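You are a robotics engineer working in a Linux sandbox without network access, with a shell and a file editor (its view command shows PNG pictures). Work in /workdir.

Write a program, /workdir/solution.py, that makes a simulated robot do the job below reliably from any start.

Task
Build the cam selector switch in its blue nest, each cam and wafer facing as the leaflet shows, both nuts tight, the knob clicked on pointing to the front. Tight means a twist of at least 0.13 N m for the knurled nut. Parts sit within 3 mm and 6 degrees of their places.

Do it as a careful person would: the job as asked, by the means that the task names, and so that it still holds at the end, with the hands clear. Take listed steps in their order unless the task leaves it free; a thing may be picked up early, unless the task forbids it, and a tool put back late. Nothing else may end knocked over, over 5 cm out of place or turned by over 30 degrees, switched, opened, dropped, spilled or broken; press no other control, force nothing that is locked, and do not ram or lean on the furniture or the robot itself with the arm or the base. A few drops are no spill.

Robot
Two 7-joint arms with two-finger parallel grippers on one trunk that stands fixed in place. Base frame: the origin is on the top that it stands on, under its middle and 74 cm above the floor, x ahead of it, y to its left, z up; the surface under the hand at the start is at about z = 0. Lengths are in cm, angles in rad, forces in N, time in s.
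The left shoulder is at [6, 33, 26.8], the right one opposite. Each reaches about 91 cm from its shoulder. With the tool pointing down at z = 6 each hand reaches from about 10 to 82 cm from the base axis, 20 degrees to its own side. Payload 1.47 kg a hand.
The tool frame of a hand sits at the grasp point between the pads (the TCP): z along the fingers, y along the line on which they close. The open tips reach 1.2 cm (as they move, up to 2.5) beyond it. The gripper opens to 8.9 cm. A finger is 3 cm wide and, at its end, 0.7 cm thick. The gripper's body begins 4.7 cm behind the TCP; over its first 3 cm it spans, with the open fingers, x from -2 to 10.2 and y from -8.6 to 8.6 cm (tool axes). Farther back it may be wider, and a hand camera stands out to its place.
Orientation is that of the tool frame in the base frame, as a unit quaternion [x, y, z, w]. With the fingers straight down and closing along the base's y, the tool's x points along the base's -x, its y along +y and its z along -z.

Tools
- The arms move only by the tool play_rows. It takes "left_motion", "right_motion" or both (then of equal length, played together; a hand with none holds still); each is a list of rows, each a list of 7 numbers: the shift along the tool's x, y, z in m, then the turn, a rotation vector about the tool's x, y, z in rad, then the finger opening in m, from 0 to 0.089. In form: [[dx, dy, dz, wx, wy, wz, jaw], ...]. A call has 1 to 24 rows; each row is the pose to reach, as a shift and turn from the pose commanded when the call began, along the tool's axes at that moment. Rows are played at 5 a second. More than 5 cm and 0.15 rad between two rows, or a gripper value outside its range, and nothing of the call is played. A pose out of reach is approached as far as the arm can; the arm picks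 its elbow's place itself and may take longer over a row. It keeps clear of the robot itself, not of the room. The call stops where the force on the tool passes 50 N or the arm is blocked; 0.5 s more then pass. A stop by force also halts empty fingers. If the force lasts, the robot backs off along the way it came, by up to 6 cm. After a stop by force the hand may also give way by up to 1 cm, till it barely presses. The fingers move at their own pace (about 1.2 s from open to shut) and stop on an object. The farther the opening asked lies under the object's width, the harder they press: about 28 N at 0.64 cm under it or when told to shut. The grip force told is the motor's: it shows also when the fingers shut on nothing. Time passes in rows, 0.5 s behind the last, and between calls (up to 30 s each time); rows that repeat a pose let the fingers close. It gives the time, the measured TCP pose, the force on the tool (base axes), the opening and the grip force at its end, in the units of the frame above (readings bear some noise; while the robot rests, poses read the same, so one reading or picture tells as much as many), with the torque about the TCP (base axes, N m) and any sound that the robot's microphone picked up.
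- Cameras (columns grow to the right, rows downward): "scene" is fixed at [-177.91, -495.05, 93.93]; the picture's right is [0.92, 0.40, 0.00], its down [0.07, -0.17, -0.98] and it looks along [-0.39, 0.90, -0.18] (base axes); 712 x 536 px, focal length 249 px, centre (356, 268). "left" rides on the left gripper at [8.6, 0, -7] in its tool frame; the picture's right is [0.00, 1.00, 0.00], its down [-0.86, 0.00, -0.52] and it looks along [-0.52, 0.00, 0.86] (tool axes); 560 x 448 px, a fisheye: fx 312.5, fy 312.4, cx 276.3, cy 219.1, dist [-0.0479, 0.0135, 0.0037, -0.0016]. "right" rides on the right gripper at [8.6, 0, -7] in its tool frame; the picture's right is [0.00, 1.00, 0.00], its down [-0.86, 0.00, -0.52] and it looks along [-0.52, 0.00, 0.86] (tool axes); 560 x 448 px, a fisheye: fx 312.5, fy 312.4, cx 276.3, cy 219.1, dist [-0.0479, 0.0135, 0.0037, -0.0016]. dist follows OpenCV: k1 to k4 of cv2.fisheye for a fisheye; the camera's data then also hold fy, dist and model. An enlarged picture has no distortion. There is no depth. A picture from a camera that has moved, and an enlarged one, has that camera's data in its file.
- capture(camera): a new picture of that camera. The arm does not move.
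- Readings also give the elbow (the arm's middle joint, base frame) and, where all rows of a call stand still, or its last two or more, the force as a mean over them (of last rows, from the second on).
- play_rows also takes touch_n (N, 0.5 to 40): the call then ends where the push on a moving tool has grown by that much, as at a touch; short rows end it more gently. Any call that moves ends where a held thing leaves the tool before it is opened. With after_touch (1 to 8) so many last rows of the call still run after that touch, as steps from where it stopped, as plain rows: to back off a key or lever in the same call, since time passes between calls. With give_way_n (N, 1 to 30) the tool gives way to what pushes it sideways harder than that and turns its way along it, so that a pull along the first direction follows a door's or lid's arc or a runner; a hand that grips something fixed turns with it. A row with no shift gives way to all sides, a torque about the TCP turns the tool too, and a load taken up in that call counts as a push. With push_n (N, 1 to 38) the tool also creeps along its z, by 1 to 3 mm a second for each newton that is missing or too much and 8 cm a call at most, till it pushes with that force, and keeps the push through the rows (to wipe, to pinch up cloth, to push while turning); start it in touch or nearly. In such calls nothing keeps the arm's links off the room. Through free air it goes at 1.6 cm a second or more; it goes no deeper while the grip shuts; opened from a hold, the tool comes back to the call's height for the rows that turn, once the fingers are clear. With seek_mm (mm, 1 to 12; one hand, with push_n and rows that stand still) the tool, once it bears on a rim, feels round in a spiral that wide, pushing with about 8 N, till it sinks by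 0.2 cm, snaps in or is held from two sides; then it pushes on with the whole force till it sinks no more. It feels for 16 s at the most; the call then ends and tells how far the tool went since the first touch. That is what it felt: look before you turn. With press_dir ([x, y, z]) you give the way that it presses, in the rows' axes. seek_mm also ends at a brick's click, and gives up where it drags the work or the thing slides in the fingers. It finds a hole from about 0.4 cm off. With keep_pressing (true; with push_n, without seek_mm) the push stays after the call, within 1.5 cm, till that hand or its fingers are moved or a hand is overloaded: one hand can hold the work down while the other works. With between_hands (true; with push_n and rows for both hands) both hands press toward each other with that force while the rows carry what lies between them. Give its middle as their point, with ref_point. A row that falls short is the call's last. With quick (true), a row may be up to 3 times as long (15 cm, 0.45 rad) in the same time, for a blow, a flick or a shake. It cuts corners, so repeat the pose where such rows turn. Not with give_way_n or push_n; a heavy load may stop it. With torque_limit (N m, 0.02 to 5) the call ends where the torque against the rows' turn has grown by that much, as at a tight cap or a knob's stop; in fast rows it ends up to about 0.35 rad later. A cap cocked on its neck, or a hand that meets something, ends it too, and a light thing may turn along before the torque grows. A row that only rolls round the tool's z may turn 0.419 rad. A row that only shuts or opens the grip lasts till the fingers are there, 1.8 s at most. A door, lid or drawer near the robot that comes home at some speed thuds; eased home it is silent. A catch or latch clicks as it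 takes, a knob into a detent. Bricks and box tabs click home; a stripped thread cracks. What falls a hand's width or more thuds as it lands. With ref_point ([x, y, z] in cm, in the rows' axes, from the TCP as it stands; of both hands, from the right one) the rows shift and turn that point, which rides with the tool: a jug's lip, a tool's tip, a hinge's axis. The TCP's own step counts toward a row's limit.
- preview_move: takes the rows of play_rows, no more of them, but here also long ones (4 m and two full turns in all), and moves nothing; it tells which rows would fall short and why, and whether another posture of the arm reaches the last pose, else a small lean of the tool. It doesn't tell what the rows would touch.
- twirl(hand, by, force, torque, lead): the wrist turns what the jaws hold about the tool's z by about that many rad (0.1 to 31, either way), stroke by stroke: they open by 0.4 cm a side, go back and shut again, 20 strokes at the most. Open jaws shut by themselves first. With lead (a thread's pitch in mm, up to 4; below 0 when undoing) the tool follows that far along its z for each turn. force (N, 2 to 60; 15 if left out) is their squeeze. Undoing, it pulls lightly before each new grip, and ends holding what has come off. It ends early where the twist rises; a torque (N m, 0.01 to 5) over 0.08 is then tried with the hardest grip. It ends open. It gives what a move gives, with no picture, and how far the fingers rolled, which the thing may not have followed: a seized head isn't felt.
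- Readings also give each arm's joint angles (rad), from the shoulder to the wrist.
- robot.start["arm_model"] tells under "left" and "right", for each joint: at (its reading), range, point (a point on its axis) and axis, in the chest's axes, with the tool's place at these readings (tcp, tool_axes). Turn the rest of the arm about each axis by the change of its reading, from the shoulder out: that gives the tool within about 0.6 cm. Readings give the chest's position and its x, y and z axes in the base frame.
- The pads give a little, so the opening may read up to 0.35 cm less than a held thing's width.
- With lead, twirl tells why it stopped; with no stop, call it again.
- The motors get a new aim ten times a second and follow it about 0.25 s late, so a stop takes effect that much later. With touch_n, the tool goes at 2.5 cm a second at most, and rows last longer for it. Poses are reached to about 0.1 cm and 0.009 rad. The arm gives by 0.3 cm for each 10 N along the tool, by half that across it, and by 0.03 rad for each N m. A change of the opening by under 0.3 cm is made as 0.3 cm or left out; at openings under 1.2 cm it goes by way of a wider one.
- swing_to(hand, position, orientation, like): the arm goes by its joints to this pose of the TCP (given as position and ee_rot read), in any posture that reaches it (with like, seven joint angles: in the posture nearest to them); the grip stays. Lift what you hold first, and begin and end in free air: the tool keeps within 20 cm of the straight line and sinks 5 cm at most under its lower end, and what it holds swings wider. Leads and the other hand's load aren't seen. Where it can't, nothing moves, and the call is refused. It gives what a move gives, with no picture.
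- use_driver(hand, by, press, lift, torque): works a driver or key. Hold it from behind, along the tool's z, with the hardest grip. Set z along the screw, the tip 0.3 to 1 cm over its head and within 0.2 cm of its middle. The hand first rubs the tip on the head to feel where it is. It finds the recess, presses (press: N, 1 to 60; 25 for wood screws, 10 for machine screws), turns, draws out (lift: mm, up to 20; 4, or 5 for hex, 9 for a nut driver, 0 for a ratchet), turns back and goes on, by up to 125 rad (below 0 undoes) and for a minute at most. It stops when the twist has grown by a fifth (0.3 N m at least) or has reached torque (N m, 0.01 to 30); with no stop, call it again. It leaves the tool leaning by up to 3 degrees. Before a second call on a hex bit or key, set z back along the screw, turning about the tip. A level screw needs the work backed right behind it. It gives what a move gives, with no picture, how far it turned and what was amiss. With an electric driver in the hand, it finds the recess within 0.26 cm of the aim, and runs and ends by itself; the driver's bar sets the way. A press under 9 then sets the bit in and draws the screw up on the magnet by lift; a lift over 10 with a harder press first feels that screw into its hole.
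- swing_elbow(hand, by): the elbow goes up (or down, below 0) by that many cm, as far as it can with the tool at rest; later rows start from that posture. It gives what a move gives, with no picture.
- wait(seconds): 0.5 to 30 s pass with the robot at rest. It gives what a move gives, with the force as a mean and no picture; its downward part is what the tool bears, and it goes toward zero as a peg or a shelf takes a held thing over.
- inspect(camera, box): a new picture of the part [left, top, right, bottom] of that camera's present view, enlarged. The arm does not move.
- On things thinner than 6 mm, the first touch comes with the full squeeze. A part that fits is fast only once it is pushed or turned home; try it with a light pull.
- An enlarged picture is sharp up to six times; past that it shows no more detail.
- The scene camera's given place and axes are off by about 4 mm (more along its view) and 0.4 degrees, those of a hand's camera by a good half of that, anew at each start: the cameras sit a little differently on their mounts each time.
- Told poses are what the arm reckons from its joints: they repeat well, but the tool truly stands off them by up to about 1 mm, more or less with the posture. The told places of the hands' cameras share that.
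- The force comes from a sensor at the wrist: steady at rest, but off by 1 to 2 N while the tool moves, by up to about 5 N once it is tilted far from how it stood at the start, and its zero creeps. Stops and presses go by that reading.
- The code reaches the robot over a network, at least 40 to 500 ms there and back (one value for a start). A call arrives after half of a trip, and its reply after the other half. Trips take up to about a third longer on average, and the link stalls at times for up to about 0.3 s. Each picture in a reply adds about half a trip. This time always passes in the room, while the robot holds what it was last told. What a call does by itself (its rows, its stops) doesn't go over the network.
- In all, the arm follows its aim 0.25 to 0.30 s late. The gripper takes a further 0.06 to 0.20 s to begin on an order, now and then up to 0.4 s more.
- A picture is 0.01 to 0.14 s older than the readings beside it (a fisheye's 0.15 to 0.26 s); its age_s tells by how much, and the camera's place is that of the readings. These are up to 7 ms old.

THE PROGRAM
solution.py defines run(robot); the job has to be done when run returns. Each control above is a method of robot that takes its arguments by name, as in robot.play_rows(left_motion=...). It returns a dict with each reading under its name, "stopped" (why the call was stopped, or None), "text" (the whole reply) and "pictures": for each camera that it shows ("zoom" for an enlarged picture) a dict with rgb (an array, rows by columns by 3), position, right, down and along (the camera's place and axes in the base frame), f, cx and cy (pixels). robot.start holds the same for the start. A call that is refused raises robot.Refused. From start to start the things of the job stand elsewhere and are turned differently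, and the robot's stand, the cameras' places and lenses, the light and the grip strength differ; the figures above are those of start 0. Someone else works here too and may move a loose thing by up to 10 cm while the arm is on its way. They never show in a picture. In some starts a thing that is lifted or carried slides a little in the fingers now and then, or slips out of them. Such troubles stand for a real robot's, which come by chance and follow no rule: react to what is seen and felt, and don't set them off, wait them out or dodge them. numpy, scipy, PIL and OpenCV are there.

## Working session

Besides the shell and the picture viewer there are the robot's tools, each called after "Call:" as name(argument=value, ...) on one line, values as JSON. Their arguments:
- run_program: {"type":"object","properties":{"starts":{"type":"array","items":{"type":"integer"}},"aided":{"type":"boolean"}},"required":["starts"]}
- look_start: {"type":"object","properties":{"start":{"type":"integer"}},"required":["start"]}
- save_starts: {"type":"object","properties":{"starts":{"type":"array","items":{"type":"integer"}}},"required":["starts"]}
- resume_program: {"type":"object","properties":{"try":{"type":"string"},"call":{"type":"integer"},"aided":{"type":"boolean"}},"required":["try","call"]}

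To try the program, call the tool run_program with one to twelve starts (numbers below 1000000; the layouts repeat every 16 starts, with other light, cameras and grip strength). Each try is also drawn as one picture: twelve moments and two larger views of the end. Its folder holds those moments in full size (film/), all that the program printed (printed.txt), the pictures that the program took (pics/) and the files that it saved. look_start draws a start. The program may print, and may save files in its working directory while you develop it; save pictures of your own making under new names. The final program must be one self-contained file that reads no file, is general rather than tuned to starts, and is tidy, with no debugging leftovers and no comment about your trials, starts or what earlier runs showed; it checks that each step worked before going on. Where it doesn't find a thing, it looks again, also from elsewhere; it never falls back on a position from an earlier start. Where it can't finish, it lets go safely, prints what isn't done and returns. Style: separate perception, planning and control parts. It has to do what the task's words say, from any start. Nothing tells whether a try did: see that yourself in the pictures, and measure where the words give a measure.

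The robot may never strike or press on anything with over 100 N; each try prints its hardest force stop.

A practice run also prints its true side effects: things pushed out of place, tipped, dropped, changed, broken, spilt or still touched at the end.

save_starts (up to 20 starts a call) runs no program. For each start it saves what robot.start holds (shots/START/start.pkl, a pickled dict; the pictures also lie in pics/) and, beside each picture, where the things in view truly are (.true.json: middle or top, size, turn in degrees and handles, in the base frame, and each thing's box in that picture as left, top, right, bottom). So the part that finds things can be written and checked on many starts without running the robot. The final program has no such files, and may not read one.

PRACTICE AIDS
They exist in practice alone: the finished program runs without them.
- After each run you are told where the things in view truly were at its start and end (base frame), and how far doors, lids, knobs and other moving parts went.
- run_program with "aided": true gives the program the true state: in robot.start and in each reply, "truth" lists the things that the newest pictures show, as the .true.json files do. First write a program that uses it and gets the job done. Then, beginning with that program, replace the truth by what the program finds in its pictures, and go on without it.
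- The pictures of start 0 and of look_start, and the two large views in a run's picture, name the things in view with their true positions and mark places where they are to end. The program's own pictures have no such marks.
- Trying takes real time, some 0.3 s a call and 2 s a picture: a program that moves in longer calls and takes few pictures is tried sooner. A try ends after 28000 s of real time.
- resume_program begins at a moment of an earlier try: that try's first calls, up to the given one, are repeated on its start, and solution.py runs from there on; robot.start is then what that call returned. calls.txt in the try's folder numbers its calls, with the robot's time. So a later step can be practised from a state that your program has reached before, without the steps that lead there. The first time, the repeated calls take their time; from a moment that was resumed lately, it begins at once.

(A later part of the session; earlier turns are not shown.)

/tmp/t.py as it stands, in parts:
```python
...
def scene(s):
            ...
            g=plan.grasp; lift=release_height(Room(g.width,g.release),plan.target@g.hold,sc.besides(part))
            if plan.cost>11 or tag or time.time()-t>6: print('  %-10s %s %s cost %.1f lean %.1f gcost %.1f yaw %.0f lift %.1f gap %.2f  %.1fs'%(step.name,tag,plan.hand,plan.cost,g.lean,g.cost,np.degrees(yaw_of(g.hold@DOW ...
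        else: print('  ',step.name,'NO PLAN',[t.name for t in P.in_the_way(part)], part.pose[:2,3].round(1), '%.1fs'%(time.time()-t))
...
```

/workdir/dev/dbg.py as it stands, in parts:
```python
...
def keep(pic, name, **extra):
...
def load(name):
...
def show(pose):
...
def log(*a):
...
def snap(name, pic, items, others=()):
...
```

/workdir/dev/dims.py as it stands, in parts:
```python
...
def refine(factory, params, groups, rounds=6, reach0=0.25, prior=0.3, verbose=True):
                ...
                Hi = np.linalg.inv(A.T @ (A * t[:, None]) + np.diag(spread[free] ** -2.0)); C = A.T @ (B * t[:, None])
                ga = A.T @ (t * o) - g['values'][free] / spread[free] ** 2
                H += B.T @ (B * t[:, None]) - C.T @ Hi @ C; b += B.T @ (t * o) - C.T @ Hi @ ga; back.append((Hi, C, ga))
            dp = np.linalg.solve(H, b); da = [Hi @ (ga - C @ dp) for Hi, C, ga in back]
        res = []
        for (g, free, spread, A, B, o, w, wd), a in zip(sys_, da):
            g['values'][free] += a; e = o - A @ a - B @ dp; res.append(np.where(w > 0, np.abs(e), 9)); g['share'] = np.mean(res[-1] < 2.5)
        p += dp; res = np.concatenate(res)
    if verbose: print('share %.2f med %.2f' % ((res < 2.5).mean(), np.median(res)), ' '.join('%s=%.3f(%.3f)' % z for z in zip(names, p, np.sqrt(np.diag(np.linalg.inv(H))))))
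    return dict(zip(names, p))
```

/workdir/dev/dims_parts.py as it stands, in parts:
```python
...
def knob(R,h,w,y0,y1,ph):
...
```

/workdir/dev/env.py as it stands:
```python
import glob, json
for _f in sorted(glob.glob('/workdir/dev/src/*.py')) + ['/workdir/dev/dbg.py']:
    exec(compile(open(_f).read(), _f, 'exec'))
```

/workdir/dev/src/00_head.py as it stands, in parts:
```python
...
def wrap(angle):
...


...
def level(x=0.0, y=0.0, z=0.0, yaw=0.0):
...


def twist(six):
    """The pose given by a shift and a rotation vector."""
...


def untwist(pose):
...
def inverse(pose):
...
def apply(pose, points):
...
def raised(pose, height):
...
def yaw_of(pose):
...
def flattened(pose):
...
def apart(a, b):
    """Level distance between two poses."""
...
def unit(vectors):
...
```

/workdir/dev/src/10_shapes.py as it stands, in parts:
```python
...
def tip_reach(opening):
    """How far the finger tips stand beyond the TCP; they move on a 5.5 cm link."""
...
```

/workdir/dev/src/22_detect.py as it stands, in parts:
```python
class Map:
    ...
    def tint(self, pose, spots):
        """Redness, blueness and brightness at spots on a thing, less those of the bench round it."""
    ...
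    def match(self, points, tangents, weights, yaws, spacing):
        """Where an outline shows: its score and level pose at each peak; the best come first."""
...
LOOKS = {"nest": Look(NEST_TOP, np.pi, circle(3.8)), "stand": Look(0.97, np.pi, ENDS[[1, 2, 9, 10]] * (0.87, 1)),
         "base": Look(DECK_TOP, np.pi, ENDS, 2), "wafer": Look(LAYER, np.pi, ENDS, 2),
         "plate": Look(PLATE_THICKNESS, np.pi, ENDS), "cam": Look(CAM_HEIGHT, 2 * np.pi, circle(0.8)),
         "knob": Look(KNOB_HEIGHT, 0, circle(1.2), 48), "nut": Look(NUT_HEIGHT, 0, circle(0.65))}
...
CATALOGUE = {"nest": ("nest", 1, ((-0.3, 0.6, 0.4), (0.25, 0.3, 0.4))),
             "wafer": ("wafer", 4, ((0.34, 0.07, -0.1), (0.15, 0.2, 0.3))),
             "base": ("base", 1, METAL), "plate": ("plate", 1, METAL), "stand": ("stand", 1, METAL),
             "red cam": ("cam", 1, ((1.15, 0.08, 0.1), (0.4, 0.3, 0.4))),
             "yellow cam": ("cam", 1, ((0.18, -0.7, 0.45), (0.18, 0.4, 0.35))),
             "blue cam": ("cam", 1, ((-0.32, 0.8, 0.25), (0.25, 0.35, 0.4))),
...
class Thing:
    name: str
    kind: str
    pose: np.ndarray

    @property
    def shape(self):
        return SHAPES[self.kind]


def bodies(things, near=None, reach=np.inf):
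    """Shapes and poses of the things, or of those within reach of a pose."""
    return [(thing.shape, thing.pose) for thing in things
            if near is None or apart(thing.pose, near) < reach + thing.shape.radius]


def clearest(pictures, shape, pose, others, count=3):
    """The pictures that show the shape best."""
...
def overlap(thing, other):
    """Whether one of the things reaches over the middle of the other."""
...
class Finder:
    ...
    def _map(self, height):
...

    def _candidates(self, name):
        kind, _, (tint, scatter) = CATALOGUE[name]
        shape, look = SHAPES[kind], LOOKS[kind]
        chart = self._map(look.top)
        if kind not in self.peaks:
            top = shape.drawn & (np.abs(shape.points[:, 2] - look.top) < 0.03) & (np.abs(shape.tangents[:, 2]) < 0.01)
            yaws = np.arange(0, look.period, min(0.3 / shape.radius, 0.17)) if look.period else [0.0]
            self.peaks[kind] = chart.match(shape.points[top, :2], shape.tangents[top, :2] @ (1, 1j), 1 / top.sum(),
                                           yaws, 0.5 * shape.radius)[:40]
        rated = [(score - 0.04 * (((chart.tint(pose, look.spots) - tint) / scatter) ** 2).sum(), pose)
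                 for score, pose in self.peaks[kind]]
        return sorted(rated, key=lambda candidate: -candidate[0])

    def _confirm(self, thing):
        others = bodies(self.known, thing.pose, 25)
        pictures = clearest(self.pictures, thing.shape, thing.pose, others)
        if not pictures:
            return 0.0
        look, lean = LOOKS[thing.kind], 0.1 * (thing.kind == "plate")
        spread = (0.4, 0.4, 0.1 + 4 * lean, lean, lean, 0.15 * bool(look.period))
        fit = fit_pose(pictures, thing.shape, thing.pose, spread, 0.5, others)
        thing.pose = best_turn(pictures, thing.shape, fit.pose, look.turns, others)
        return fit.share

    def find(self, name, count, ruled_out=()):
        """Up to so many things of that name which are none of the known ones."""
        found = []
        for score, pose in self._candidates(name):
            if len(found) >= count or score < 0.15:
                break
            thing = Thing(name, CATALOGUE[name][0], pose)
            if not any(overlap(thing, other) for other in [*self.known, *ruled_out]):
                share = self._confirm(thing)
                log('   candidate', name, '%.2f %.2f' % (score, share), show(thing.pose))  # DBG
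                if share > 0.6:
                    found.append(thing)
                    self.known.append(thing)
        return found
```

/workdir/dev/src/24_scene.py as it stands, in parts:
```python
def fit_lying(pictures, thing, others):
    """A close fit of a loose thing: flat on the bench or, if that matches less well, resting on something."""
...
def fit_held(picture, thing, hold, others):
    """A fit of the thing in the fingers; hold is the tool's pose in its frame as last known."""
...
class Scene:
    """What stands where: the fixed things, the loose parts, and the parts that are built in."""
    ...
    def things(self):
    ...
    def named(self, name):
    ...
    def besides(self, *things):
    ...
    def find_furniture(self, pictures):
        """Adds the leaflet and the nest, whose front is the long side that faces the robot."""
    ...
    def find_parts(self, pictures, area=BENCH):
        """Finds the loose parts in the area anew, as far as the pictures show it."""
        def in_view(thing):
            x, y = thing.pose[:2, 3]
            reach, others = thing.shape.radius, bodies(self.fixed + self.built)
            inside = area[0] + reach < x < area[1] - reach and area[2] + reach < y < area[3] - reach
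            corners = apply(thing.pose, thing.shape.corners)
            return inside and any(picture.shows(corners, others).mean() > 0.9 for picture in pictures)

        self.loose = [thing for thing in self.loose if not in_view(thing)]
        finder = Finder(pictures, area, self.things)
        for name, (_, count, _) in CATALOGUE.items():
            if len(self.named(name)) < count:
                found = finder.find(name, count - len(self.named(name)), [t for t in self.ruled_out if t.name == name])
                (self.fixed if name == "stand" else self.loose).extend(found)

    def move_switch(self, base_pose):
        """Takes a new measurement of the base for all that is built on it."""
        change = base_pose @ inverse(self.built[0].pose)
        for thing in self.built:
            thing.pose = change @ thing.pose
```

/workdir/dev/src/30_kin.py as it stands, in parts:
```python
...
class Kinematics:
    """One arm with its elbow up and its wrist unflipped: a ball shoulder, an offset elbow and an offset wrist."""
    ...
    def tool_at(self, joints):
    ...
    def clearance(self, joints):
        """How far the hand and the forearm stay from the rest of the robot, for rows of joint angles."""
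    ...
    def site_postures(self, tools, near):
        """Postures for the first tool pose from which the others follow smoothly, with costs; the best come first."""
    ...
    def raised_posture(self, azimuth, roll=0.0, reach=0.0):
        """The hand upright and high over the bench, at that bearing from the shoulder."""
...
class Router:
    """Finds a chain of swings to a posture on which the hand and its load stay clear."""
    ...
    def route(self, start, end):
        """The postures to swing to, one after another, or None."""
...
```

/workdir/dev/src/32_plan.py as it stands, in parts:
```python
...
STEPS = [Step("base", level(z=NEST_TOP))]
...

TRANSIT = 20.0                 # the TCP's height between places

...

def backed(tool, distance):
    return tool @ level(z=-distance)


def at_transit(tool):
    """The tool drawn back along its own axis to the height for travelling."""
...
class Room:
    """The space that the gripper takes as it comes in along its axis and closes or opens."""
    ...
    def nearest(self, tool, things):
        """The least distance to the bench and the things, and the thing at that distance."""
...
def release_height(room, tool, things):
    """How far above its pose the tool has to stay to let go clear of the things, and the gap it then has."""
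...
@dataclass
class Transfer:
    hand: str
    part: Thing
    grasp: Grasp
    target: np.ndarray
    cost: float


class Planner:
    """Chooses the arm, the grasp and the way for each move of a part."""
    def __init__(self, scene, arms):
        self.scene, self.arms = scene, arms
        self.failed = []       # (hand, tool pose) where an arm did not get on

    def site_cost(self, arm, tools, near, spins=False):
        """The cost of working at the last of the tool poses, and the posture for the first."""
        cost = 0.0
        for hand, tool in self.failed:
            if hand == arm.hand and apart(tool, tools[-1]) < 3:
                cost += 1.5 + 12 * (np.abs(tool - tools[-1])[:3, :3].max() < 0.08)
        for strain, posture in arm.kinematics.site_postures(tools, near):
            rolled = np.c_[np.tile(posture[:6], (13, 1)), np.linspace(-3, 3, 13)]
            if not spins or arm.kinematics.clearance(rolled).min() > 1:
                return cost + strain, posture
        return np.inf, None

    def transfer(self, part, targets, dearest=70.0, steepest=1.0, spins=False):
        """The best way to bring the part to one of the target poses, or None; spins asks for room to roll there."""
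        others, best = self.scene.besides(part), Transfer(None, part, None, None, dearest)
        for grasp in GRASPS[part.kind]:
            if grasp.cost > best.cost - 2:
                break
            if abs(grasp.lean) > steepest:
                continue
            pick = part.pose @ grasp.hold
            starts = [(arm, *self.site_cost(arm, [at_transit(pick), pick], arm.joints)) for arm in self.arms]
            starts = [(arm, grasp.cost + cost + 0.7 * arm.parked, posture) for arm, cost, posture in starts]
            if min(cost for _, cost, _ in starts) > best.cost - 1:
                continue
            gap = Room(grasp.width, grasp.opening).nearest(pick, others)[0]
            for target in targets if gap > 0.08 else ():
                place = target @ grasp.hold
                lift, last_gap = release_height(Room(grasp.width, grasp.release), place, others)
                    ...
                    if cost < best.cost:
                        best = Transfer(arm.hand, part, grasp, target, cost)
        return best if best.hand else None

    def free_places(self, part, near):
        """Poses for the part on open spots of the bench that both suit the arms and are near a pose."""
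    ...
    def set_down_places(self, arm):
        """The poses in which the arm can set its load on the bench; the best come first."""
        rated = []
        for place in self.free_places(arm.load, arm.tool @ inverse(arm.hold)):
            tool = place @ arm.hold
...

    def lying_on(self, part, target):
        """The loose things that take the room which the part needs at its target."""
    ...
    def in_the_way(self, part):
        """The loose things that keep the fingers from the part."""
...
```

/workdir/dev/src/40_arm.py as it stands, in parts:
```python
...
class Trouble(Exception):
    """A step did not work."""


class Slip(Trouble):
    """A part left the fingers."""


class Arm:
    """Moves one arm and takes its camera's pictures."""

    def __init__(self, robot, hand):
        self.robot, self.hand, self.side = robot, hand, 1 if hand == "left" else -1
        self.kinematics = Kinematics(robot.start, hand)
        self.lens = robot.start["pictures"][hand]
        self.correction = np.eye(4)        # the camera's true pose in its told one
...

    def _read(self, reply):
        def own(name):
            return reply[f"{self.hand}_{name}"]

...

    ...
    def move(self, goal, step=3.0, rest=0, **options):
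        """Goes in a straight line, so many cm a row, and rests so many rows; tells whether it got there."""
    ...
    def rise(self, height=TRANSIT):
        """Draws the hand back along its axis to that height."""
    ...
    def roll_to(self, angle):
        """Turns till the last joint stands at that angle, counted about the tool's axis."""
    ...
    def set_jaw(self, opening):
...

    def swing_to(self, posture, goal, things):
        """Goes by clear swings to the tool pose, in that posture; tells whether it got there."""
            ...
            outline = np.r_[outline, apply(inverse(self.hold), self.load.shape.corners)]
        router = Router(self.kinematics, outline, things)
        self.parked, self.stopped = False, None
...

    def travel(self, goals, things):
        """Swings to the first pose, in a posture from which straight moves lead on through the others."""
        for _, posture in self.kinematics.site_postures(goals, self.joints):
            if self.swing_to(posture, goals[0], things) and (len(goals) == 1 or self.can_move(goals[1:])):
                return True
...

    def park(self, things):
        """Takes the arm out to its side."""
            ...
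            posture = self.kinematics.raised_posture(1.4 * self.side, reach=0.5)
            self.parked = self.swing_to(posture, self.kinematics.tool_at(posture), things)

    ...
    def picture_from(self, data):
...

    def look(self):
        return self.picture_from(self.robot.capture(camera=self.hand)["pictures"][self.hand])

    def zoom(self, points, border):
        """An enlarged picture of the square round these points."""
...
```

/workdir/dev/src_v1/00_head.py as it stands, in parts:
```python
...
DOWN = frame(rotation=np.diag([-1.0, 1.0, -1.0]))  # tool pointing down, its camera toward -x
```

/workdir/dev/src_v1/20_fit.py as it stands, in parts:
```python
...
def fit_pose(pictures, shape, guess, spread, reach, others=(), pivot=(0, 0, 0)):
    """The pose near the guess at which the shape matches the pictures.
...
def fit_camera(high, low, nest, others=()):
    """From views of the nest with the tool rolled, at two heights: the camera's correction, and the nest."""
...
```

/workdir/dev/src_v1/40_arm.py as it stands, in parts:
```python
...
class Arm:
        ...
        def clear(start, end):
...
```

```bash
cd /workdir/dev/src; python3 - <<'EOF'
p='40_arm.py'; s=open(p).read()
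s=s.replace('''    def __init__(self, robot, hand):
        self.robot, self.hand, self.side = robot, hand, 1 if hand == "left" else -1
        self.kinematics = Kinematics(robot.start, hand)
''','''    def __init__(self, robot, hand, kinematics, scene):
        self.robot, self.hand, self.side = robot, hand, 1 if hand == "left" else -1
        self.kinematics, self.scene, self.partner = kinematics, scene, None
''')
s=s.replace("def swing_to(self, posture, goal, things):","def _swing_to(self, posture, goal):").replace("Router(self.kinematics, outline, things)","Router(self.kinematics, outline, self.scene.things)")
s=s.replace('''    def travel(self, goals, things):
        """Swings to the first pose, in a posture from which straight moves lead on through the others."""
        for _, posture in self.kinematics.site_postures(goals, self.joints):
            if self.swing_to(posture, goals[0], things) and''','''    def travel(self, *goals):
        """Swings to the first pose, in a posture from which straight moves lead on through the others."""
        self.partner.park()
        self.rise()
        for _, posture in self.kinematics.site_postures(goals, self.joints):
            if self._swing_to(posture, goals[0]) and''')
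s=s.replace("def park(self, things):","def park(self):").replace("self.parked = self.swing_to(posture, self.kinematics.tool_at(posture), things)","self.parked = self._swing_to(posture, self.kinematics.tool_at(posture))")
s=s.replace('''    def look(self):
        return''','''    def look(self):
        self.move(self.aim)
        return''')
s=s.replace('''    def _read(self, reply):
        def own''','''    @property
    def load_pose(self):
        return self.tool @ inverse(self.hold)

    def _read(self, reply):
        def own''')
open(p,'w').write(s)

p='22_detect.py'; s=open(p).read()
old=s[s.index("    def _candidates(self, name):"):]
new='''    def _candidates(self, name):
        """Places with the outline and the colour of that thing, with their scores; the best come first."""
        kind = CATALOGUE[name][0]
        shape, look = SHAPES[kind], LOOKS[kind]
        chart = self._map(look.top)
        if kind not in self.peaks:
            top = shape.drawn & (np.abs(shape.points[:, 2] - look.top) < 0.03) & (np.abs(shape.tangents[:, 2]) < 0.01)
            yaws = np.arange(0, look.period, min(0.3 / shape.radius, 0.17)) if look.period else [0.0]
            peaks = chart.match(shape.points[top, :2], shape.tangents[top, :2] @ (1, 1j), 1 / top.sum(),
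                                yaws, 0.5 * shape.radius)[:40]
            self.peaks[kind] = [(score, pose, *name_by_tint(kind, chart.tint(pose, look.spots))) for score, pose in peaks]
        rated = [(score - 0.04 * misfit, pose) for score, pose, named, misfit in self.peaks[kind] if named == name]
        return sorted(rated, key=lambda candidate: -candidate[0])

    def _confirm(self, thing):
        others = bodies(self.known, thing.pose, 25)
        pictures = clearest(self.pictures, thing.shape, thing.pose, others)
        if not pictures:
            return 0.0
        fit = fit_lying(pictures, thing, others)
        thing.pose = fit.pose
        return fit.share

    def find(self, name, count, ruled_out=()):
        """Up to so many things of that name which are none of the known ones."""
        found = []
        for score, pose in self._candidates(name):
            if len(found) >= count or score < 0.15:
                break
            thing = Thing(name, CATALOGUE[name][0], pose)
            if not any(overlap(thing, other) for other in self.known):
                share = self._confirm(thing)
                log('   candidate', name, '%.2f %.2f' % (score, share), show(thing.pose))  # DBG
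                if share > 0.6 and all(other.name != name or apart(thing.pose, other.pose) > 0.6 for other in ruled_out):
                    found.append(thing)
                    self.known.append(thing)
        return found


'''
s=s.replace(old,new)
s=s.replace('''def bodies(things, near''','''def name_by_tint(kind, tint):
    """The name of that kind which suits the tint best, and its squared misfit."""
    misfits = {name: (((tint - usual) / scatter) ** 2).sum()
               for name, (own_kind, _, (usual, scatter)) in CATALOGUE.items() if own_kind == kind}
    return min(misfits.items(), key=lambda item: item[1])


def bodies(things, near''')
open(p,'w').write(s)
p='24_scene.py'; s=open(p).read()
s=s.replace("[t for t in self.ruled_out if t.name == name])","self.ruled_out)")
open(p,'w').write(s)

p='32_plan.py'; s=open(p).read()
s=s.replace('''TRANSIT = 20.0 ''','''# By kind: the highest and the lowest point over the seat's frame at which a part may catch on its way down,
# and how far above its seat it comes to rest by itself.
DESCENTS = {"base": (2.4, 2.4, 0), "cam": (SHAFT_TOP, SHAFT_TOP, 0), "wafer": (SHAFT_TOP, STUD_TOP, 0),
            "plate": (SHAFT_TOP, STUD_TOP, 0), "nut": (STUD_TOP, STUD_TOP, 0.55), "knob": (SHAFT_TOP, SHAFT_TOP, 0.1)}

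TRANSIT = 20.0 ''')
open(p,'w').write(s)
EOF
cat > 50_job.py <<'EOF'
class Scout:
    """Takes the cameras about to keep the scene up to date."""

    STATIONS = [(38, 47, np.pi), (24, 47, np.pi - 0.5), (24, 10, np.pi), (38, 16, 0.1)]
    SHIFTS = (0, 5, -5)

    def __init__(self, arms, scene):
        self.arms, self.scene = arms, scene

    def _survey(self, shift):
        """Pictures of the whole bench, each with the arm that took it."""
        pictures = []
        for arm in sorted(self.arms, key=lambda arm: arm.parked):
            arm.jaw = WIDEST
            for x, y, yaw in self.STATIONS:
                if arm.travel(level(x - abs(shift), (y + shift) * arm.side, 31, yaw * arm.side) @ DOWN):
                    pictures.append((arm, arm.look()))
        return pictures

    @staticmethod
    def _viewpoint(arm, place, height, turn=0.0):
        """An upright tool pose over or near the place, where the hand has room; the camera looks inward."""
        shoulder = arm.kinematics.shoulder[:2]
        outward = np.array([np.clip(place[0, 3], 20, 42), place[1, 3]]) - shoulder
        spot = shoulder + unit(outward) * np.clip(np.linalg.norm(outward), 27, 60)
        return level(*spot, height, np.arctan2(outward[1], outward[0]) + np.pi + turn) @ DOWN

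    def _calibrate(self, arm):
        """Finds how the camera sits on its mount, by rolling the hand over the nest."""
        nest = self.scene.named("nest")[0]
        high, low = (self._viewpoint(arm, nest.pose, height) for height in (TRANSIT, STUD_TOP + 1.7))
        if not arm.travel(high, low):
            return False
        views = []
        for height, rolls in ((high[2, 3], (0, -1.6, 1.6)), (low[2, 3], (1.6, -1.6))):
            arm.move(raised(arm.aim, height - arm.aim[2, 3]))
            views.append([])
            for roll in rolls:
                arm.roll_to(roll)
                arm.move(arm.aim)
                views[-1].append(arm.zoom(apply(nest.pose, nest.shape.corners), 0.8))
        correction, fit = fit_camera(*views, nest.pose)
        log('calibrated', arm.hand, untwist(correction), show(fit.pose), fit.share)  # DBG
        if fit.share > 0.7:
            arm.correction, nest.pose = correction, fit.pose
        return fit.share > 0.7

    def prepare(self):
        """Finds the nest and the leaflet, calibrates both cameras, and finds the parts."""
        pictures = [(arm, arm.picture_from(arm.lens)) for arm in self.arms]
        for arm in self.arms:
            arm.rise(30)
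        for shift in self.SHIFTS:
            pictures += self._survey(shift)
            if self.scene.find_furniture([picture for _, picture in pictures]):
                break
        else:
            raise Trouble("the nest or the leaflet was not found")
        for arm in sorted(self.arms, key=lambda arm: arm.parked):
            if not (self._calibrate(arm) or self._calibrate(arm)):
                raise Trouble(f"the {arm.hand} camera could not be calibrated")
        for arm, picture in pictures:
            picture.pose = picture.told @ arm.correction
        self.scene.find_parts([picture for _, picture in pictures])
        for k, (_, p) in enumerate(pictures): keep(p, 'survey%d' % k)  # DBG

    def look_around(self, arm, place):
        """Finds the parts near a place anew, from several sides."""
        arm.rise()
        arm.jaw = WIDEST
        pictures = [arm.look()]
        pictures += [arm.look() for turn in (0.9, -0.9) if arm.travel(self._viewpoint(arm, place, 27, turn))]
        x, y = place[:2, 3]
        self.scene.find_parts(pictures, (x - 18, x + 18, y - 18, y + 18))
        for p in pictures: snap('around', p, bodies(self.scene.loose))  # DBG

    def loose_parts(self, name):
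        """The loose parts of that name; if none is known, the bench is searched again."""
        for shift in (*self.SHIFTS, None):
            parts = [thing for thing in self.scene.loose if thing.name == name]
            if parts or shift is None:
                break
            pictures = [picture for _, picture in self._survey(shift)]
            self.scene.find_parts(pictures)
            self.scene.ruled_out.clear()
            for p in pictures: snap('search', p, bodies(self.scene.loose))  # DBG
        if not parts:
            raise Lost(f"no {name} was found")
        return parts


class Handler:
    """Picks parts up, keeps track of them in the fingers, and sets them down."""

    def __init__(self, scene, planner, scout):
        self.scene, self.planner, self.scout = scene, planner, scout

    def _close_look(self, arm, part, grasp):
        """Measures the part from just above it; returns the tool's pose for the grasp."""
        others = self.scene.besides(part)
        arm.jaw = grasp.opening
        arm.move(backed(part.pose @ grasp.hold, 3.5), rest=2)
        picture = arm.zoom(apply(part.pose, part.shape.corners), 1.0)
        fit = fit_lying([picture], part, bodies(others, part.pose, 12))
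        log('  lying', show(fit.pose), 'share %.2f' % fit.share); snap('pick', picture, [(part.shape, fit.pose)])  # DBG
        if fit.share < 0.72:
            self.scene.loose.remove(part)
            self.scene.ruled_out.append(part)
            self.scout.look_around(arm, part.pose)
            raise Trouble(f"the {part.name} is not where it was seen")
        turned, part.pose = abs(wrap(yaw_of(fit.pose) - yaw_of(part.pose))), fit.pose
        tool = part.pose @ grasp.hold
        if turned > 0.4 or Room(grasp.width, grasp.opening).nearest(tool, others)[0] < 0:
            raise Trouble(f"the {part.name} needs another grasp")
        return tool

    def pick(self, plan):
        arm, part, grasp = plan.arm, plan.part, plan.grasp
        log('PICK', part.name, arm.hand, show(part.pose), 'hold', show(grasp.hold @ DOWN), 'lean', grasp.lean, 'cost %.1f' % plan.cost)  # DBG
        tool = part.pose @ grasp.hold
        if not arm.travel(at_transit(tool), tool):
            self.planner.failed.append((arm, tool))
            raise Trouble(f"the {arm.hand} arm did not get to the {part.name}")
        tool = self._close_look(arm, part, grasp)
        arrived = arm.move(backed(tool, 2.5)) and arm.move(tool, step=0.3, touch_n=5)
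        if arrived:
            arm.set_jaw(0)
        if not arrived or abs(arm.opening + 0.1 - grasp.width) > 0.35:
            self.planner.failed.append((arm, tool))
            arm.set_jaw(grasp.opening)
            self.scout.look_around(arm, part.pose)
            raise Trouble(f"the fingers did not get round the {part.name}")
        arm.load, arm.grasp, arm.hold = part, grasp, centred(inverse(part.pose) @ arm.tool, grasp.hold)
        self.scene.loose.remove(part)
        arm.move(raised(arm.aim, 1.5) if abs(grasp.lean) < 0.25 else backed(arm.aim, 1.5), step=0.5)
        self.check_load(arm)
        arm.rise()
        self.check_load(arm)

    @staticmethod
    def check_load(arm):
        if arm.opening < max(arm.grasp.width - 0.5, 0.2):
            part, arm.load = arm.load, None
            print('DBG slipped', part.name, show(arm.tool), 't %.0f' % arm.reply['clock'])
            raise Slip(f"the {part.name} slipped out of the fingers", arm)

    def measure_load(self, arm, picture):
        """Finds how the part sits in the fingers; tells whether it was seen there."""
        fit = fit_held(picture, arm.load, arm.hold, bodies(self.scene.built))
        log('  held', 'share %.2f' % fit.share, 'change', untwist(arm.hold @ inverse(picture.tool) @ fit.pose), 'dev', fit.deviations)  # DBG
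        if np.abs(untwist(arm.hold @ inverse(picture.tool) @ fit.pose) / [.2, .2, .2, .05, .05, .05]).max() > 1: print('DBG slid', arm.load.name, untwist(arm.hold @ inverse(picture.tool) @ fit.pose), '%.2f' % fit.share)
        if fit.share > 0.6:
            arm.hold = inverse(fit.pose) @ arm.tool
        else: snap('heldbad', picture, [(arm.load.shape, fit.pose)])  # DBG
        return fit.share > 0.6

    @staticmethod
    def let_go(arm):
        part, arm.load = arm.load, None
        part.pose = arm.load_pose
        arm.set_jaw(arm.grasp.release)
        return part

    def put_down(self, arm, places):
        """Sets the held part on the bench, at the first of the places that the arm gets to."""
        for place in places:
            tool = place @ arm.hold
            arrived = arm.travel(at_transit(tool), tool) and arm.move(raised(tool, 3), rest=2)
            self.check_load(arm)
            if arrived:
                self.measure_load(arm, arm.zoom(apply(arm.load_pose, arm.load.shape.corners), 1.0))
                arm.move(raised(place @ arm.hold, 1.0), step=1.0)
                arm.move(raised(place @ arm.hold, -0.1), step=0.2, touch_n=3)
                self.check_load(arm)
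                self.scene.loose.append(self.let_go(arm))
                arm.rise()
                return
            self.planner.failed.append((arm, tool))
        raise Trouble(f"the {arm.load.name} could not be set down")

    def move_aside(self, things):
        """Takes the first of the things that can be taken to an open spot."""
        for thing in things:
            plan = self.planner.transfer(thing, self.planner.free_places(thing, thing.pose))
            if plan:
                self.pick(plan)
                self.put_down(plan.arm, [plan.target])
                return
        self.scout.look_around(min(self.scout.arms, key=lambda arm: arm.parked), things[0].pose)
        raise Trouble(f"the {things[0].name} is out of reach")

    def unload(self, arm):
        """Sets down what is still in the fingers: on an open spot, or else where it was taken from."""
        arm.move(raised(arm.aim, max(0.0, TRANSIT - arm.aim[2, 3])), step=1.0)
        self.check_load(arm)
        self.put_down(arm, self.planner.set_down_places(arm)[:4] + [arm.load.pose])


class Builder:
    """Carries out the leaflet's steps."""

    NUT_OPENING = 2.4
    NUT_PITCH = 0.08

    def __init__(self, robot):
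        kinematics = {hand: Kinematics(robot.start, hand) for hand in ("left", "right")}
        self.scene = Scene([one.shoulder for one in kinematics.values()])
        self.arms = left, right = [Arm(robot, hand, one, self.scene) for hand, one in kinematics.items()]
        left.partner, right.partner = right, left
        self.planner = Planner(self.scene, self.arms)
        self.scout = Scout(self.arms, self.scene)
        self.handler = Handler(self.scene, self.planner, self.scout)

    @property
    def anchor(self):
        """The thing that the next part's seat is measured from."""
        return self.scene.built[0] if self.scene.built else self.scene.named("nest")[0]

    # ---- setting a part on

    def _line_up(self, arm, seat, height):
        """Holds the part at that height over its seat, and measures both till they agree."""
        anchor, shape = self.anchor, arm.load.shape
        top = anchor.shape.corners[anchor.shape.corners[:, 2] > anchor.shape.high[2] - 3]
        for _ in range(4):
            over = raised(anchor.pose @ seat, height) @ arm.hold
            arm.move(over, rest=2)
            self.handler.check_load(arm)
            picture = arm.zoom(np.r_[apply(anchor.pose, top), apply(arm.load_pose, shape.corners)], 0.6)
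            if not self.handler.measure_load(arm, picture):
                continue
            others = bodies(self.scene.built[1:]) + [(shape, arm.load_pose)]
            fit = fit_pose([picture], anchor.shape, anchor.pose, (0.15, 0.15, 0.08, 0.005, 0.005, 0.02), 0.4, others,
                           (0, 0, anchor.shape.high[2]))
            log('  anchor', show(fit.pose), 'share %.2f' % fit.share, 'dev', fit.deviations); snap('over', picture, [others[-1], (anchor.shape, fit.pose)], others)  # DBG
            if fit.share > 0.6:
                self.scene.move_anchor(anchor, fit.pose)
                change = untwist(inverse(over) @ raised(anchor.pose @ seat, height) @ arm.hold)
                if np.linalg.norm(change[:3]) < 0.5 and np.linalg.norm(change[3:]) < 0.06:
                    return
        raise Trouble(f"the {arm.load.name} could not be lined up")

    def _lower(self, arm, seat):
        """Lowers the part along its seat's axis, feeling for a catch; tells whether it got down."""
        first, last, rest = np.subtract(DESCENTS[arm.load.kind], (seat[2, 3], seat[2, 3], 0))
        target = self.anchor.pose @ seat

        def above(height):
            return target @ level(z=height) @ arm.hold

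        lift = release_height(Room(arm.grasp.width, arm.grasp.release), above(0), self.scene.things)[0]
        if lift is None:
            raise Trouble(f"there is no room to let go of the {arm.load.name}")
        end = max(lift, rest - 0.25) if rest else lift
        arm.heard_snap = False
        arm.move(above(first + 0.5), step=1.0)
        if arm.move(above(max(last - 0.6, end)), step=0.1, touch_n=4) and last - 0.6 > end:
            arm.move(above(end), step=0.3, touch_n=7)
        self.handler.check_load(arm)
        left = (inverse(target) @ arm.load_pose)[2, 3]
        log('  lift', lift, 'left %.2f' % left, 'side', (inverse(target) @ arm.load_pose)[:2, 3])  # DBG
        return left < max(lift, rest) + 0.25

    def _set_on(self, arm, seat):
        """Brings the held part onto its seat; where it catches, it is lifted and measured anew."""
        height = DESCENTS[arm.load.kind][0] - seat[2, 3] + 1.5
        tool = self.anchor.pose @ seat @ arm.hold
        arrived = arm.travel(raised(tool, max(height + 2, TRANSIT - tool[2, 3])), raised(tool, height), raised(tool, 1))
        self.handler.check_load(arm)
        if not arrived:
            self.planner.failed.append((arm, tool))
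            raise Trouble(f"the {arm.hand} arm did not get to the nest")
        for _ in range(3):
            self._line_up(arm, seat, height)
            if self._lower(arm, seat):
                return
            print('DBG caught', arm.load.name)
            arm.move(raised(arm.aim, height - (inverse(self.anchor.pose @ seat) @ arm.load_pose)[2, 3]), step=0.5)
        raise Trouble(f"the {arm.load.name} did not go on")

    def _sits(self, arm, part, target, least):
        """Whether a picture shows at least that share of the part's edges at its seat."""
        arm.move(raised(arm.aim, max(0.0, NEST_TOP + SHAFT_TOP + 3.5 - arm.aim[2, 3])))
        arm.jaw = WIDEST
        arm.move(arm.aim, rest=2)
        picture = arm.zoom(apply(target, part.shape.corners), 1.0)
        turn = 0.06 * (part.kind != "nut")
        fit = fit_pose([picture], part.shape, target, (0.1, 0.1, 0.3, 0.01, 0.01, turn), 0.5, bodies(self.scene.built))
        off = untwist(inverse(target) @ fit.pose)
        log('  seated', 'share %.2f' % fit.share, off); snap('seat', picture, [(part.shape, fit.pose)], bodies(self.scene.built))  # DBG
        part.pose = flattened(fit.pose) if part.kind == "base" else target
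        return fit.share > least and np.linalg.norm(off[:3]) < 0.35 and abs(off[5]) < 0.1

    # ---- fastening

    def _regrip(self, arm, roll):
        """Opens, rolls back to that angle and shuts on the nut; returns the twist that reads as none."""
        arm.set_jaw(self.NUT_OPENING)
        arm.roll_to(roll)
        zero = arm.moment[2]
        arm.set_jaw(0)
        if arm.opening < 1.5:
            raise Trouble("the nut is not on its stud")
        return zero

    def _screw_down(self, arm, nut):
        """Turns the nut down its stud in long strokes, then tightens it while reading the twist."""
        arm.move(level(*nut.pose[:2, 3], arm.tool[2, 3], yaw_of(arm.aim @ DOWN)) @ DOWN)
        lowest = arm.aim[2, 3] - 0.55
        for _ in range(16):
            self._regrip(arm, -2.75)
            arm.roll(5.5, np.clip(arm.aim[2, 3] - lowest, 0, self.NUT_PITCH * 5.5 / (2 * np.pi)), torque_limit=0.08)
            if arm.stopped and self._tighten(arm):
                arm.set_jaw(self.NUT_OPENING)
                return
        arm.set_jaw(self.NUT_OPENING)
        raise Trouble("a nut did not get tight")

    def _tighten(self, arm):
        """Turns the nut on in small steps; tells whether it bears well over the twist that is asked."""
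        twists = []
        for _ in range(3):
            zero = self._regrip(arm, -1.5)
            for _ in range(14):
                arm.roll(0.1)
                twists = sorted(twists + [arm.moment[2] - zero])
                if len(twists) > 2 and twists[-2] > 0.185:
                    print('DBG tight', len(twists), np.array(twists[-4:]))
                    return True
            if twists[-2] < 0.08:
                break
        print('DBG twists', len(twists), np.array(twists[-4:]))
        return twists[-2] > 0.15

    def _press_home(self, arm, knob):
        """Presses on the knob with the shut fingers till it snaps in."""
        arm.set_jaw(0)
        top = level(*knob.pose[:2, 3], knob.pose[2, 3] + knob.shape.high[2] + tip_reach(0), yaw_of(arm.aim @ DOWN)) @ DOWN
        arm.move(raised(top, 1.0))
        unloaded = arm.force[2]
        arm.move(raised(top, -0.3), step=0.1, touch_n=4)
        for _ in range(14):
            if arm.heard_snap or arm.force[2] - unloaded > 41 or not arm.move(raised(arm.aim, -0.12)):
                break
        print('DBG pressed', arm.force, arm.heard_snap)
        arm.move(raised(top, 3.0), step=0.5)

    def _click_on(self, arm, knob):
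        for _ in range(3):
            if not arm.heard_snap:
                self._press_home(arm, knob)
        if not arm.heard_snap:
            raise Lost("the knob did not click")

    # ---- the steps

    def _plan(self, step, attempt):
        """The transfer for a step; or None, after a thing was first moved to where it is easier to take."""
        targets = [self.anchor.pose @ step.seat @ level(yaw=2 * np.pi * k / step.turns) for k in range(step.turns)]
        parts = sorted(self.scout.loose_parts(step.name), key=lambda part: apart(part.pose, self.anchor.pose))
        blocking = self.planner.lying_on(parts[0], targets[0])
        for part in () if blocking else parts:
            nut = part.kind == "nut"
            plan = self.planner.transfer(part, targets, 14 + 4 * attempt, 0.0 if nut else 0.25, nut)
            if plan:
                return plan
        self.handler.move_aside(blocking or parts + self.planner.in_the_way(parts[0]))
        return None

    def _build_in(self, plan):
        arm, part, seat = plan.arm, plan.part, inverse(self.anchor.pose) @ plan.target
        self.handler.pick(plan)
        try:
            self._set_on(arm, seat)
            self.handler.let_go(arm)
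            least = 0.6
        except Slip:
            part.pose, least = arm.load_pose, 0.85
            if apart(part.pose, self.anchor.pose @ seat) > 1 or part.kind == "nut":
                raise
        if part.kind == "nut":
            self._screw_down(arm, part)
        if not self._sits(arm, part, self.anchor.pose @ seat, least):
            raise Slip(f"the {part.name} is not at its seat", arm)
        self.scene.built.append(part)
        if part.kind == "knob":
            self._click_on(arm, part)
        print('DBG', part.name, 'seated', '%.0f s' % arm.reply['clock'])

    def _recover(self, trouble):
        """Frees the hands after something went wrong, and looks for a part that fell."""
        print(f"Trying again: {trouble}.")
        log(f"TROUBLE {trouble}")  # DBG
        if isinstance(trouble, Slip):
            self.scout.look_around(trouble.arm, trouble.arm.tool)
        for arm in self.arms:
            if arm.load:
                try:
                    self.handler.unload(arm)
                except Slip as slip:
                    self._recover(slip)

    def _carry_out(self, step):
        for attempt in range(12):
            try:
                plan = self._plan(step, attempt)
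                if plan:
                    return self._build_in(plan)
            except Trouble as trouble:
                self._recover(trouble)
        raise Lost(f"the {step.name} could not be built in")

    def run(self):
        try:
            self.scout.prepare()
            for step in STEPS:
                self._carry_out(step)
            print("The switch is built.")
        except (Trouble, Lost) as trouble:
            missing = [step.name for step in STEPS[len(self.scene.built):]]
            print(f"Not finished: {trouble}. Still to go on: {', '.join(missing) or 'nothing'}.")
        for arm in self.arms:
            if arm.load:
                arm.move(raised(arm.aim, -arm.load_pose[2, 3]), step=0.4, touch_n=3)
                self.handler.let_go(arm)
            arm.park()


def run(robot):
    Builder(robot).run()
EOF
python3 - <<'EOF'
p='/workdir/dev/src/40_arm.py'; s=open(p).read()
s=s.replace('''    """A step did not work."""


class Slip(Trouble):
    """A part left the fingers."""
''','''    """A try at a step did not work; another one may."""


class Slip(Trouble):
    """A part got away from that arm."""

    def __init__(self, message, arm):
        super().__init__(message)
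        self.arm = arm


class Lost(Exception):
    """The job cannot be finished."""
''')
open(p,'w').write(s)
p='/workdir/dev/src/32_plan.py'; s=open(p).read()
s=s.replace("class Transfer:\n    hand: str","class Transfer:\n    arm: object").replace("# (hand, tool pose) where","# (arm, tool pose) where")
s=s.replace("""        for hand, tool in self.failed:
            if hand == arm.hand and""","""        for other, tool in self.failed:
            if other is arm and""").replace("Transfer(arm.hand, part","Transfer(arm, part").replace("return best if best.hand else None","return best if best.arm else None")
s=s.replace("self.free_places(arm.load, arm.tool @ inverse(arm.hold))","self.free_places(arm.load, arm.load_pose)")
s=s.replace('''def backed(tool, distance):''','''def centred(hold, planned):
    """The tool's pose in a part's frame, once the closing fingers have drawn the part into their middle."""
    return hold @ level(y=hold[:3, 1] @ (planned[:3, 3] - hold[:3, 3]))


def backed(tool, distance):''')
open(p,'w').write(s)
p='/workdir/dev/src/24_scene.py'; s=open(p).read()
s=s.replace('''    def move_switch(self, base_pose):
        """Takes a new measurement of the base for all that is built on it."""
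        change = base_pose @ inverse(self.built[0].pose)
        for thing in self.built:
''','''    def move_anchor(self, anchor, pose):
        """Takes a new measurement of the empty nest, or of the base for all that is built on it."""
        change = pose @ inverse(anchor.pose)
        for thing in self.built or [anchor]:
''')
open(p,'w').write(s)
EOF
cd /workdir; dev/build.sh; sed -i 's/plan.hand/plan.arm.hand/' /tmp/t.py; cp /tmp/t.py dev/test_plan.py; python3 /tmp/t.py 6 8
```

```text
1820 solution.py
start 6
  red cam    RELOCATE left cost 18.5 lean 0.5 gcost 11.9 yaw -30 lift 0.0 gap 0.45  4.6s [  8.5 -25.2]
  blue cam   RELOCATE right cost 14.0 lean 0.5 gcost 11.9 yaw -158 lift 0.0 gap 0.45  3.7s [ 19.5 -38. ]
  green cam  RELOCATE left cost 10.9 lean -0.1 gcost 9.6 yaw 90 lift 0.0 gap 0.45  12.6s [ 20.5 -19.3]
  knob       RELOCATE right cost 7.2 lean 0.4 gcost 6.4 yaw -90 lift 0.0 gap 0.85  2.1s [ 16.3 -47.7]
start 8
  base        left cost 11.6 lean 0.2 gcost 7.8 yaw -90 lift 0.0 gap 7.47  0.7s [ 10. -18.]
  red cam    RELOCATE right cost 14.5 lean 0.6 gcost 13.7 yaw -158 lift 0.0 gap 0.45  3.8s [ 16.6 -38.7]
  blue cam    right cost 10.3 lean 0.2 gcost 5.6 yaw -150 lift 0.0 gap 0.20  8.7s [ 22.3 -49.5]
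  nut         right cost 9.7 lean 0.0 gcost 0.8 yaw -60 lift 0.0 gap 0.35  15.6s [ 33.3 -35.8]
```

```bash
cd /workdir; cat > /tmp/r.py <<'EOF'
__name__='x'; exec(open('/tmp/t.py').read())
import time
for s in (0,6,8,9):
    sc=scene(s)
    for a in arms:
        k=a.kinematics; side=1 if a.hand=='left' else -1
        park=k.raised_posture(1.4*side, reach=0.5)
        if s==0: print(a.hand, park, show(k.tool_at(park)), k.clearance(park))
        R=Router(k, Room(0,8.9).corners, sc.things)
        bad=0;n=0;L=[]; t=time.time()
        for part in sc.loose:
            for g in GRASPS[part.kind][::37]:
                tool=part.pose@g.hold
                for c,q in k.site_postures([at_transit(tool),tool],park)[:1]:
                    r=R.route(park,q); n+=1
                    if r is None: bad+=1; print('  none',a.hand,part.name,g.lean,q.round(2),show(at_transit(tool)),'c %.1f'%c)
                    else: L.append(len(r))
        print(s,a.hand,n,bad,np.bincount(L),'%.1f'%(time.time()-t))
EOF
python3 /tmp/r.py
```

```text
left [-1.4    0.05   0.     1.8    0.     1.292  0.   ] [14.401 81.659 29.122 | yaw -99.79 tilt -0.00 -0.00] [25.375]
  none left wafer -0.3 [-0.79  1.18  2.26  2.6  -0.65  1.81 -2.65] [15.935 14.880 20.000 | yaw -84.22 tilt 1.70 -16.85] c 13.0
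0 left 136 1 [  0  15 120] 1.3
right [-1.4    0.05   0.     1.8    0.     1.292  0.   ] [14.401 -81.639 29.122 | yaw 99.79 tilt -0.00 0.00] [25.375]
  none right red cam -0.2 [-2.07  0.35  2.56  2.39 -0.11  1.23 -2.65] [35.297 -17.813 20.000 | yaw 4.79 tilt 11.34 0.95] c 2.4
  none right red cam -0.3 [-1.35  0.43  1.94  2.23 -0.3   1.39 -2.7 ] [36.564 -16.391 20.000 | yaw 19.79 tilt 15.93 5.73] c 2.7
0 right 155 2 [ 0 70 83] 1.2
  none left wafer 0.6 [ 0.23  0.18  0.26  1.93 -0.37  1.56 -0.5 ] [44.555 22.774 20.000 | yaw 117.41 tilt 14.89 -28.72] c 0.4
  none left nut 0.6 [ 0.69  0.14 -0.22  2.03  0.71  1.12  1.15] [43.502 0.194 20.000 | yaw -120.00 tilt 16.18 28.02] c 0.6
6 left 83 2 [ 0  9 71  1] 0.9
  none right wafer 0.6 [0.74 0.6  0.1  1.41 0.61 1.01 1.6 ] [44.555 22.774 20.000 | yaw 117.41 tilt 14.89 -28.72] c 0.7
  none right blue cam 0.6 [ 0.54  1.02 -2.11  2.49  0.66  1.99 -0.3 ] [16.989 -49.949 20.000 | yaw 78.36 tilt -6.53 -31.69] c 11.8
  none right green cam -0.2 [-1.43  1.22  2.27  2.66 -0.61  1.61 -1.85] [23.514 -19.141 20.000 | yaw 3.41 tilt 11.36 0.68] c 11.0
  none right green cam 0.1 [-1.32  1.16  2.42  2.72 -0.64  1.58  0.05] [20.994 -16.952 20.000 | yaw -94.09 tilt 0.41 5.71] c 13.6
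  none right green cam -0.3 [-1.56  1.13  2.21  2.61 -0.53  1.54 -1.8 ] [25.451 -20.339 20.000 | yaw -11.59 tilt 16.59 -3.40] c 8.4
  none right nut -0.1 [-1.23  0.31  1.93  2.21 -0.3   1.17 -2.8 ] [39.118 -9.335 20.000 | yaw 30.00 tilt 4.95 2.86] c 3.0
  none right nut 0.6 [ 0.8   0.66 -0.    1.2  -0.14  1.87 -0.25] [43.502 0.194 20.000 | yaw -120.00 tilt 16.18 28.02] c 0.5
6 right 112 7 [ 0 50 53  2] 1.1
  none left wafer -0.3 [-0.53  0.43  1.94  2.22 -0.34  1.4  -2.8 ] [15.732 -0.299 20.000 | yaw -72.86 tilt 4.99 -16.18] c 3.5
  none left wafer 0.0 [-1.42  0.49  2.36  2.45 -0.39  1.08 -2.65] [29.183 5.674 20.000 | yaw -40.30 tilt 0.00 0.00] c 3.3
  none left wafer 0.1 [-1.51  0.66  2.47  2.6  -0.5   1.04 -2.55] [27.353 7.226 20.000 | yaw -40.30 tilt -4.36 3.70] c 3.7
8 left 39 3 [ 0  3 32  1] 0.5
  none right wafer 0.2 [-1.1   0.44  2.21  2.43 -0.54  0.85 -2.55] [27.223 3.363 20.000 | yaw 49.70 tilt -7.36 -8.68] c 3.1
  none right nut 0.3 [-0.28 -0.22  0.2   2.32  0.02  1.34 -0.1 ] [38.271 -35.768 20.000 | yaw 180.00 tilt 16.93 -0.00] c 0.3
8 right 154 2 [  0 127  24   1] 0.9
  none left wafer 0.6 [ 0.39  0.61  0.05  1.29 -0.23  1.81 -0.35] [53.409 17.974 20.000 | yaw 134.72 tilt 22.76 -22.99] c 0.4
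  none left base -0.2 [-0.46  0.35  2.15  2.32 -0.56  1.1   1.85] [8.357 -7.727 20.000 | yaw 171.58 tilt -11.26 1.67] c 5.1
  none left red cam 0.3 [-0.42  0.48  1.91  2.35 -0.66  0.74 -2.75] [12.487 -13.484 20.000 | yaw -86.78 tilt -0.95 16.91] c 3.3
  none left green cam 0.6 [0.74 0.8  0.09 1.06 0.54 1.42 1.3 ] [42.430 -22.196 20.000 | yaw -144.78 tilt 26.43 18.66] c 0.7
  none left nut 0.3 [0.8  0.51 0.05 1.42 0.2  1.42 0.8 ] [39.614 -12.428 20.000 | yaw 180.00 tilt 16.93 -0.00] c 0.5
  none left nut 0.6 [ 0.7   0.1  -0.16  2.09  0.72  1.06  1.2 ] [40.654 -1.931 20.000 | yaw -120.00 tilt 16.18 28.02] c 0.6
  none left nut -0.2 [ 0.87  0.43 -2.16  2.32  0.31  1.28  2.7 ] [18.249 65.278 20.000 | yaw 60.00 tilt 5.69 9.86] c 2.7
9 left 109 7 [ 0 33 40 29] 1.8
  none right wafer 0.2 [0.85 1.04 0.12 0.56 0.09 1.52 1.7 ] [46.679 24.770 20.000 | yaw 134.72 tilt 8.01 -8.09] c 3.4
  none right wafer 0.6 [0.46 1.07 0.5  0.65 0.16 1.51 1.5 ] [53.409 17.974 20.000 | yaw 134.72 tilt 22.76 -22.99] c 1.8
  none right red cam 0.3 [-0.62  1.17  2.26  2.61 -0.64  1.8   0.5 ] [12.487 -13.484 20.000 | yaw -86.78 tilt -0.95 16.91] c 13.3
  none right red cam -0.4 [-0.63  0.93  2.23  2.53 -0.55  1.73 -2.75] [12.418 -12.263 20.000 | yaw 93.22 tilt -1.25 22.28] c 7.8
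  none right blue cam -0.2 [-1.27  1.15  2.3   2.63 -0.67  1.7  -2.75] [23.386 -18.991 20.000 | yaw 63.30 tilt 5.11 10.17] c 9.9
  none right green cam 0.6 [ 0.32  0.21  0.06  1.86 -0.14  1.65 -0.2 ] [42.430 -22.196 20.000 | yaw -144.78 tilt 26.43 18.66] c 0.3
  none right knob -0.3 [ 1.47  0.39 -1.89  2.2   0.25  1.36  2.6 ] [39.621 -45.370 20.000 | yaw -2.50 tilt 16.92 -0.74] c 2.8
  none right nut -0.1 [-1.37  0.47  2.1   2.32 -0.4   1.2  -2.7 ] [36.271 -11.460 20.000 | yaw 30.00 tilt 4.95 2.86] c 3.1
  none right nut 0.3 [-0.69 -0.02  1.15  2.11  0.16  1.32  0.4 ] [39.614 -12.428 20.000 | yaw 180.00 tilt 16.93 -0.00] c 0.9
  none right nut 0.6 [ 0.73  0.51  0.1   1.43 -0.17  1.79 -0.2 ] [40.654 -1.931 20.000 | yaw -120.00 tilt 16.18 28.02] c 0.5
9 right 123 10 [ 0 72 36  5] 1.2
```

Call:
run_program(starts=[32])

```text
start 32: the program ran to its end; ended at 1091 s after 674 calls; force stops 0; side effects: none; picture: runs/020_start32/film.png
truly, at the start (base frame, cm): oven thermostat middle [14.8, -2.4, 5.1], turned -31.0 degrees; red switch cam middle [31.9, -17.7, 0.5], turned 26.0 degrees; contact wafer middle [15.1, 20.1, 0.5], turned -85.0 degrees; yellow switch cam middle [35.0, -32.6, 0.5], turned -46.0 degrees; contact wafer middle [41.6, 20.5, 0.5], turned -60.0 degrees; blue switch cam middle [19.3, -32.1, 0.5], turned -85.0 degrees; contact wafer middle [25.4, 42.2, 0.5], turned -139.0 degrees; green switch cam middle [30.4, -26.4, 0.5], turned -168.0 degrees; contact wafer middle [44.8, 40.4, 0.5], turned -109.0 degrees; selector front plate middle [29.9, 13.3, 0.7], turned 180.0 degrees; knurled nut middle [21.5, -13.0, 0.6], turned -128.0 degrees; knurled nut middle [44.2, -19.5, 0.6], turned -96.0 degrees; selector knob middle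 [25.1, -43.4, 1.0], turned 48.0 degrees; selector switch leaflet middle [60.2, -8.8, 13.3], turned -90.0 degrees
truly, at the end (base frame, cm): oven thermostat middle [30.7, -3.0, 6.3], turned -92.0 degrees; contact wafer middle [30.0, -3.0, 5.7], turned -92.0 degrees; contact wafer middle [30.0, -2.9, 4.6], turned -93.0 degrees; contact wafer middle [30.0, -2.9, 6.8], turned -92.0 degrees; contact wafer middle [30.0, -3.0, 7.9], turned -92.0 degrees; selector front plate middle [30.5, -3.0, 9.2], turned 88.0 degrees; knurled nut middle [30.6, 0.3, 9.3], turned -53.0 degrees; knurled nut middle [30.4, -6.3, 9.3], turned -27.0 degrees; selector knob middle [58.4, -30.8, 1.8], turned 3.0 degrees
DBG base seated 145 s
Trying again: the red cam is not where it was seen.
DBG red cam seated 200 s
DBG wafer seated 235 s
DBG slid yellow cam [-0.029  0.027  0.005 -0.002  0.008 -0.082] 0.98
DBG yellow cam seated 275 s
DBG wafer seated 311 s
Trying again: the left arm did not get to the blue cam.
Trying again: the left arm did not get to the blue cam.
DBG blue cam seated 416 s
DBG wafer seated 457 s
DBG green cam seated 486 s
DBG wafer seated 519 s
DBG plate seated 552 s
DBG tight 6 [0.12 0.14 0.21 0.22]
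DBG nut seated 661 s
DBG tight 11 [0.17 0.18 0.19 0.2 ]
DBG nut seated 776 s
DBG slipped knob [36.230 -14.620 20.020 | yaw -53.03 tilt -6.84 9.78] t 798
Trying again: the knob slipped out of the fingers.
Trying again: the knob is not where it was seen.
Trying again: the knob is not where it was seen.
Not finished: no knob was found. Still to go on: knob.
```

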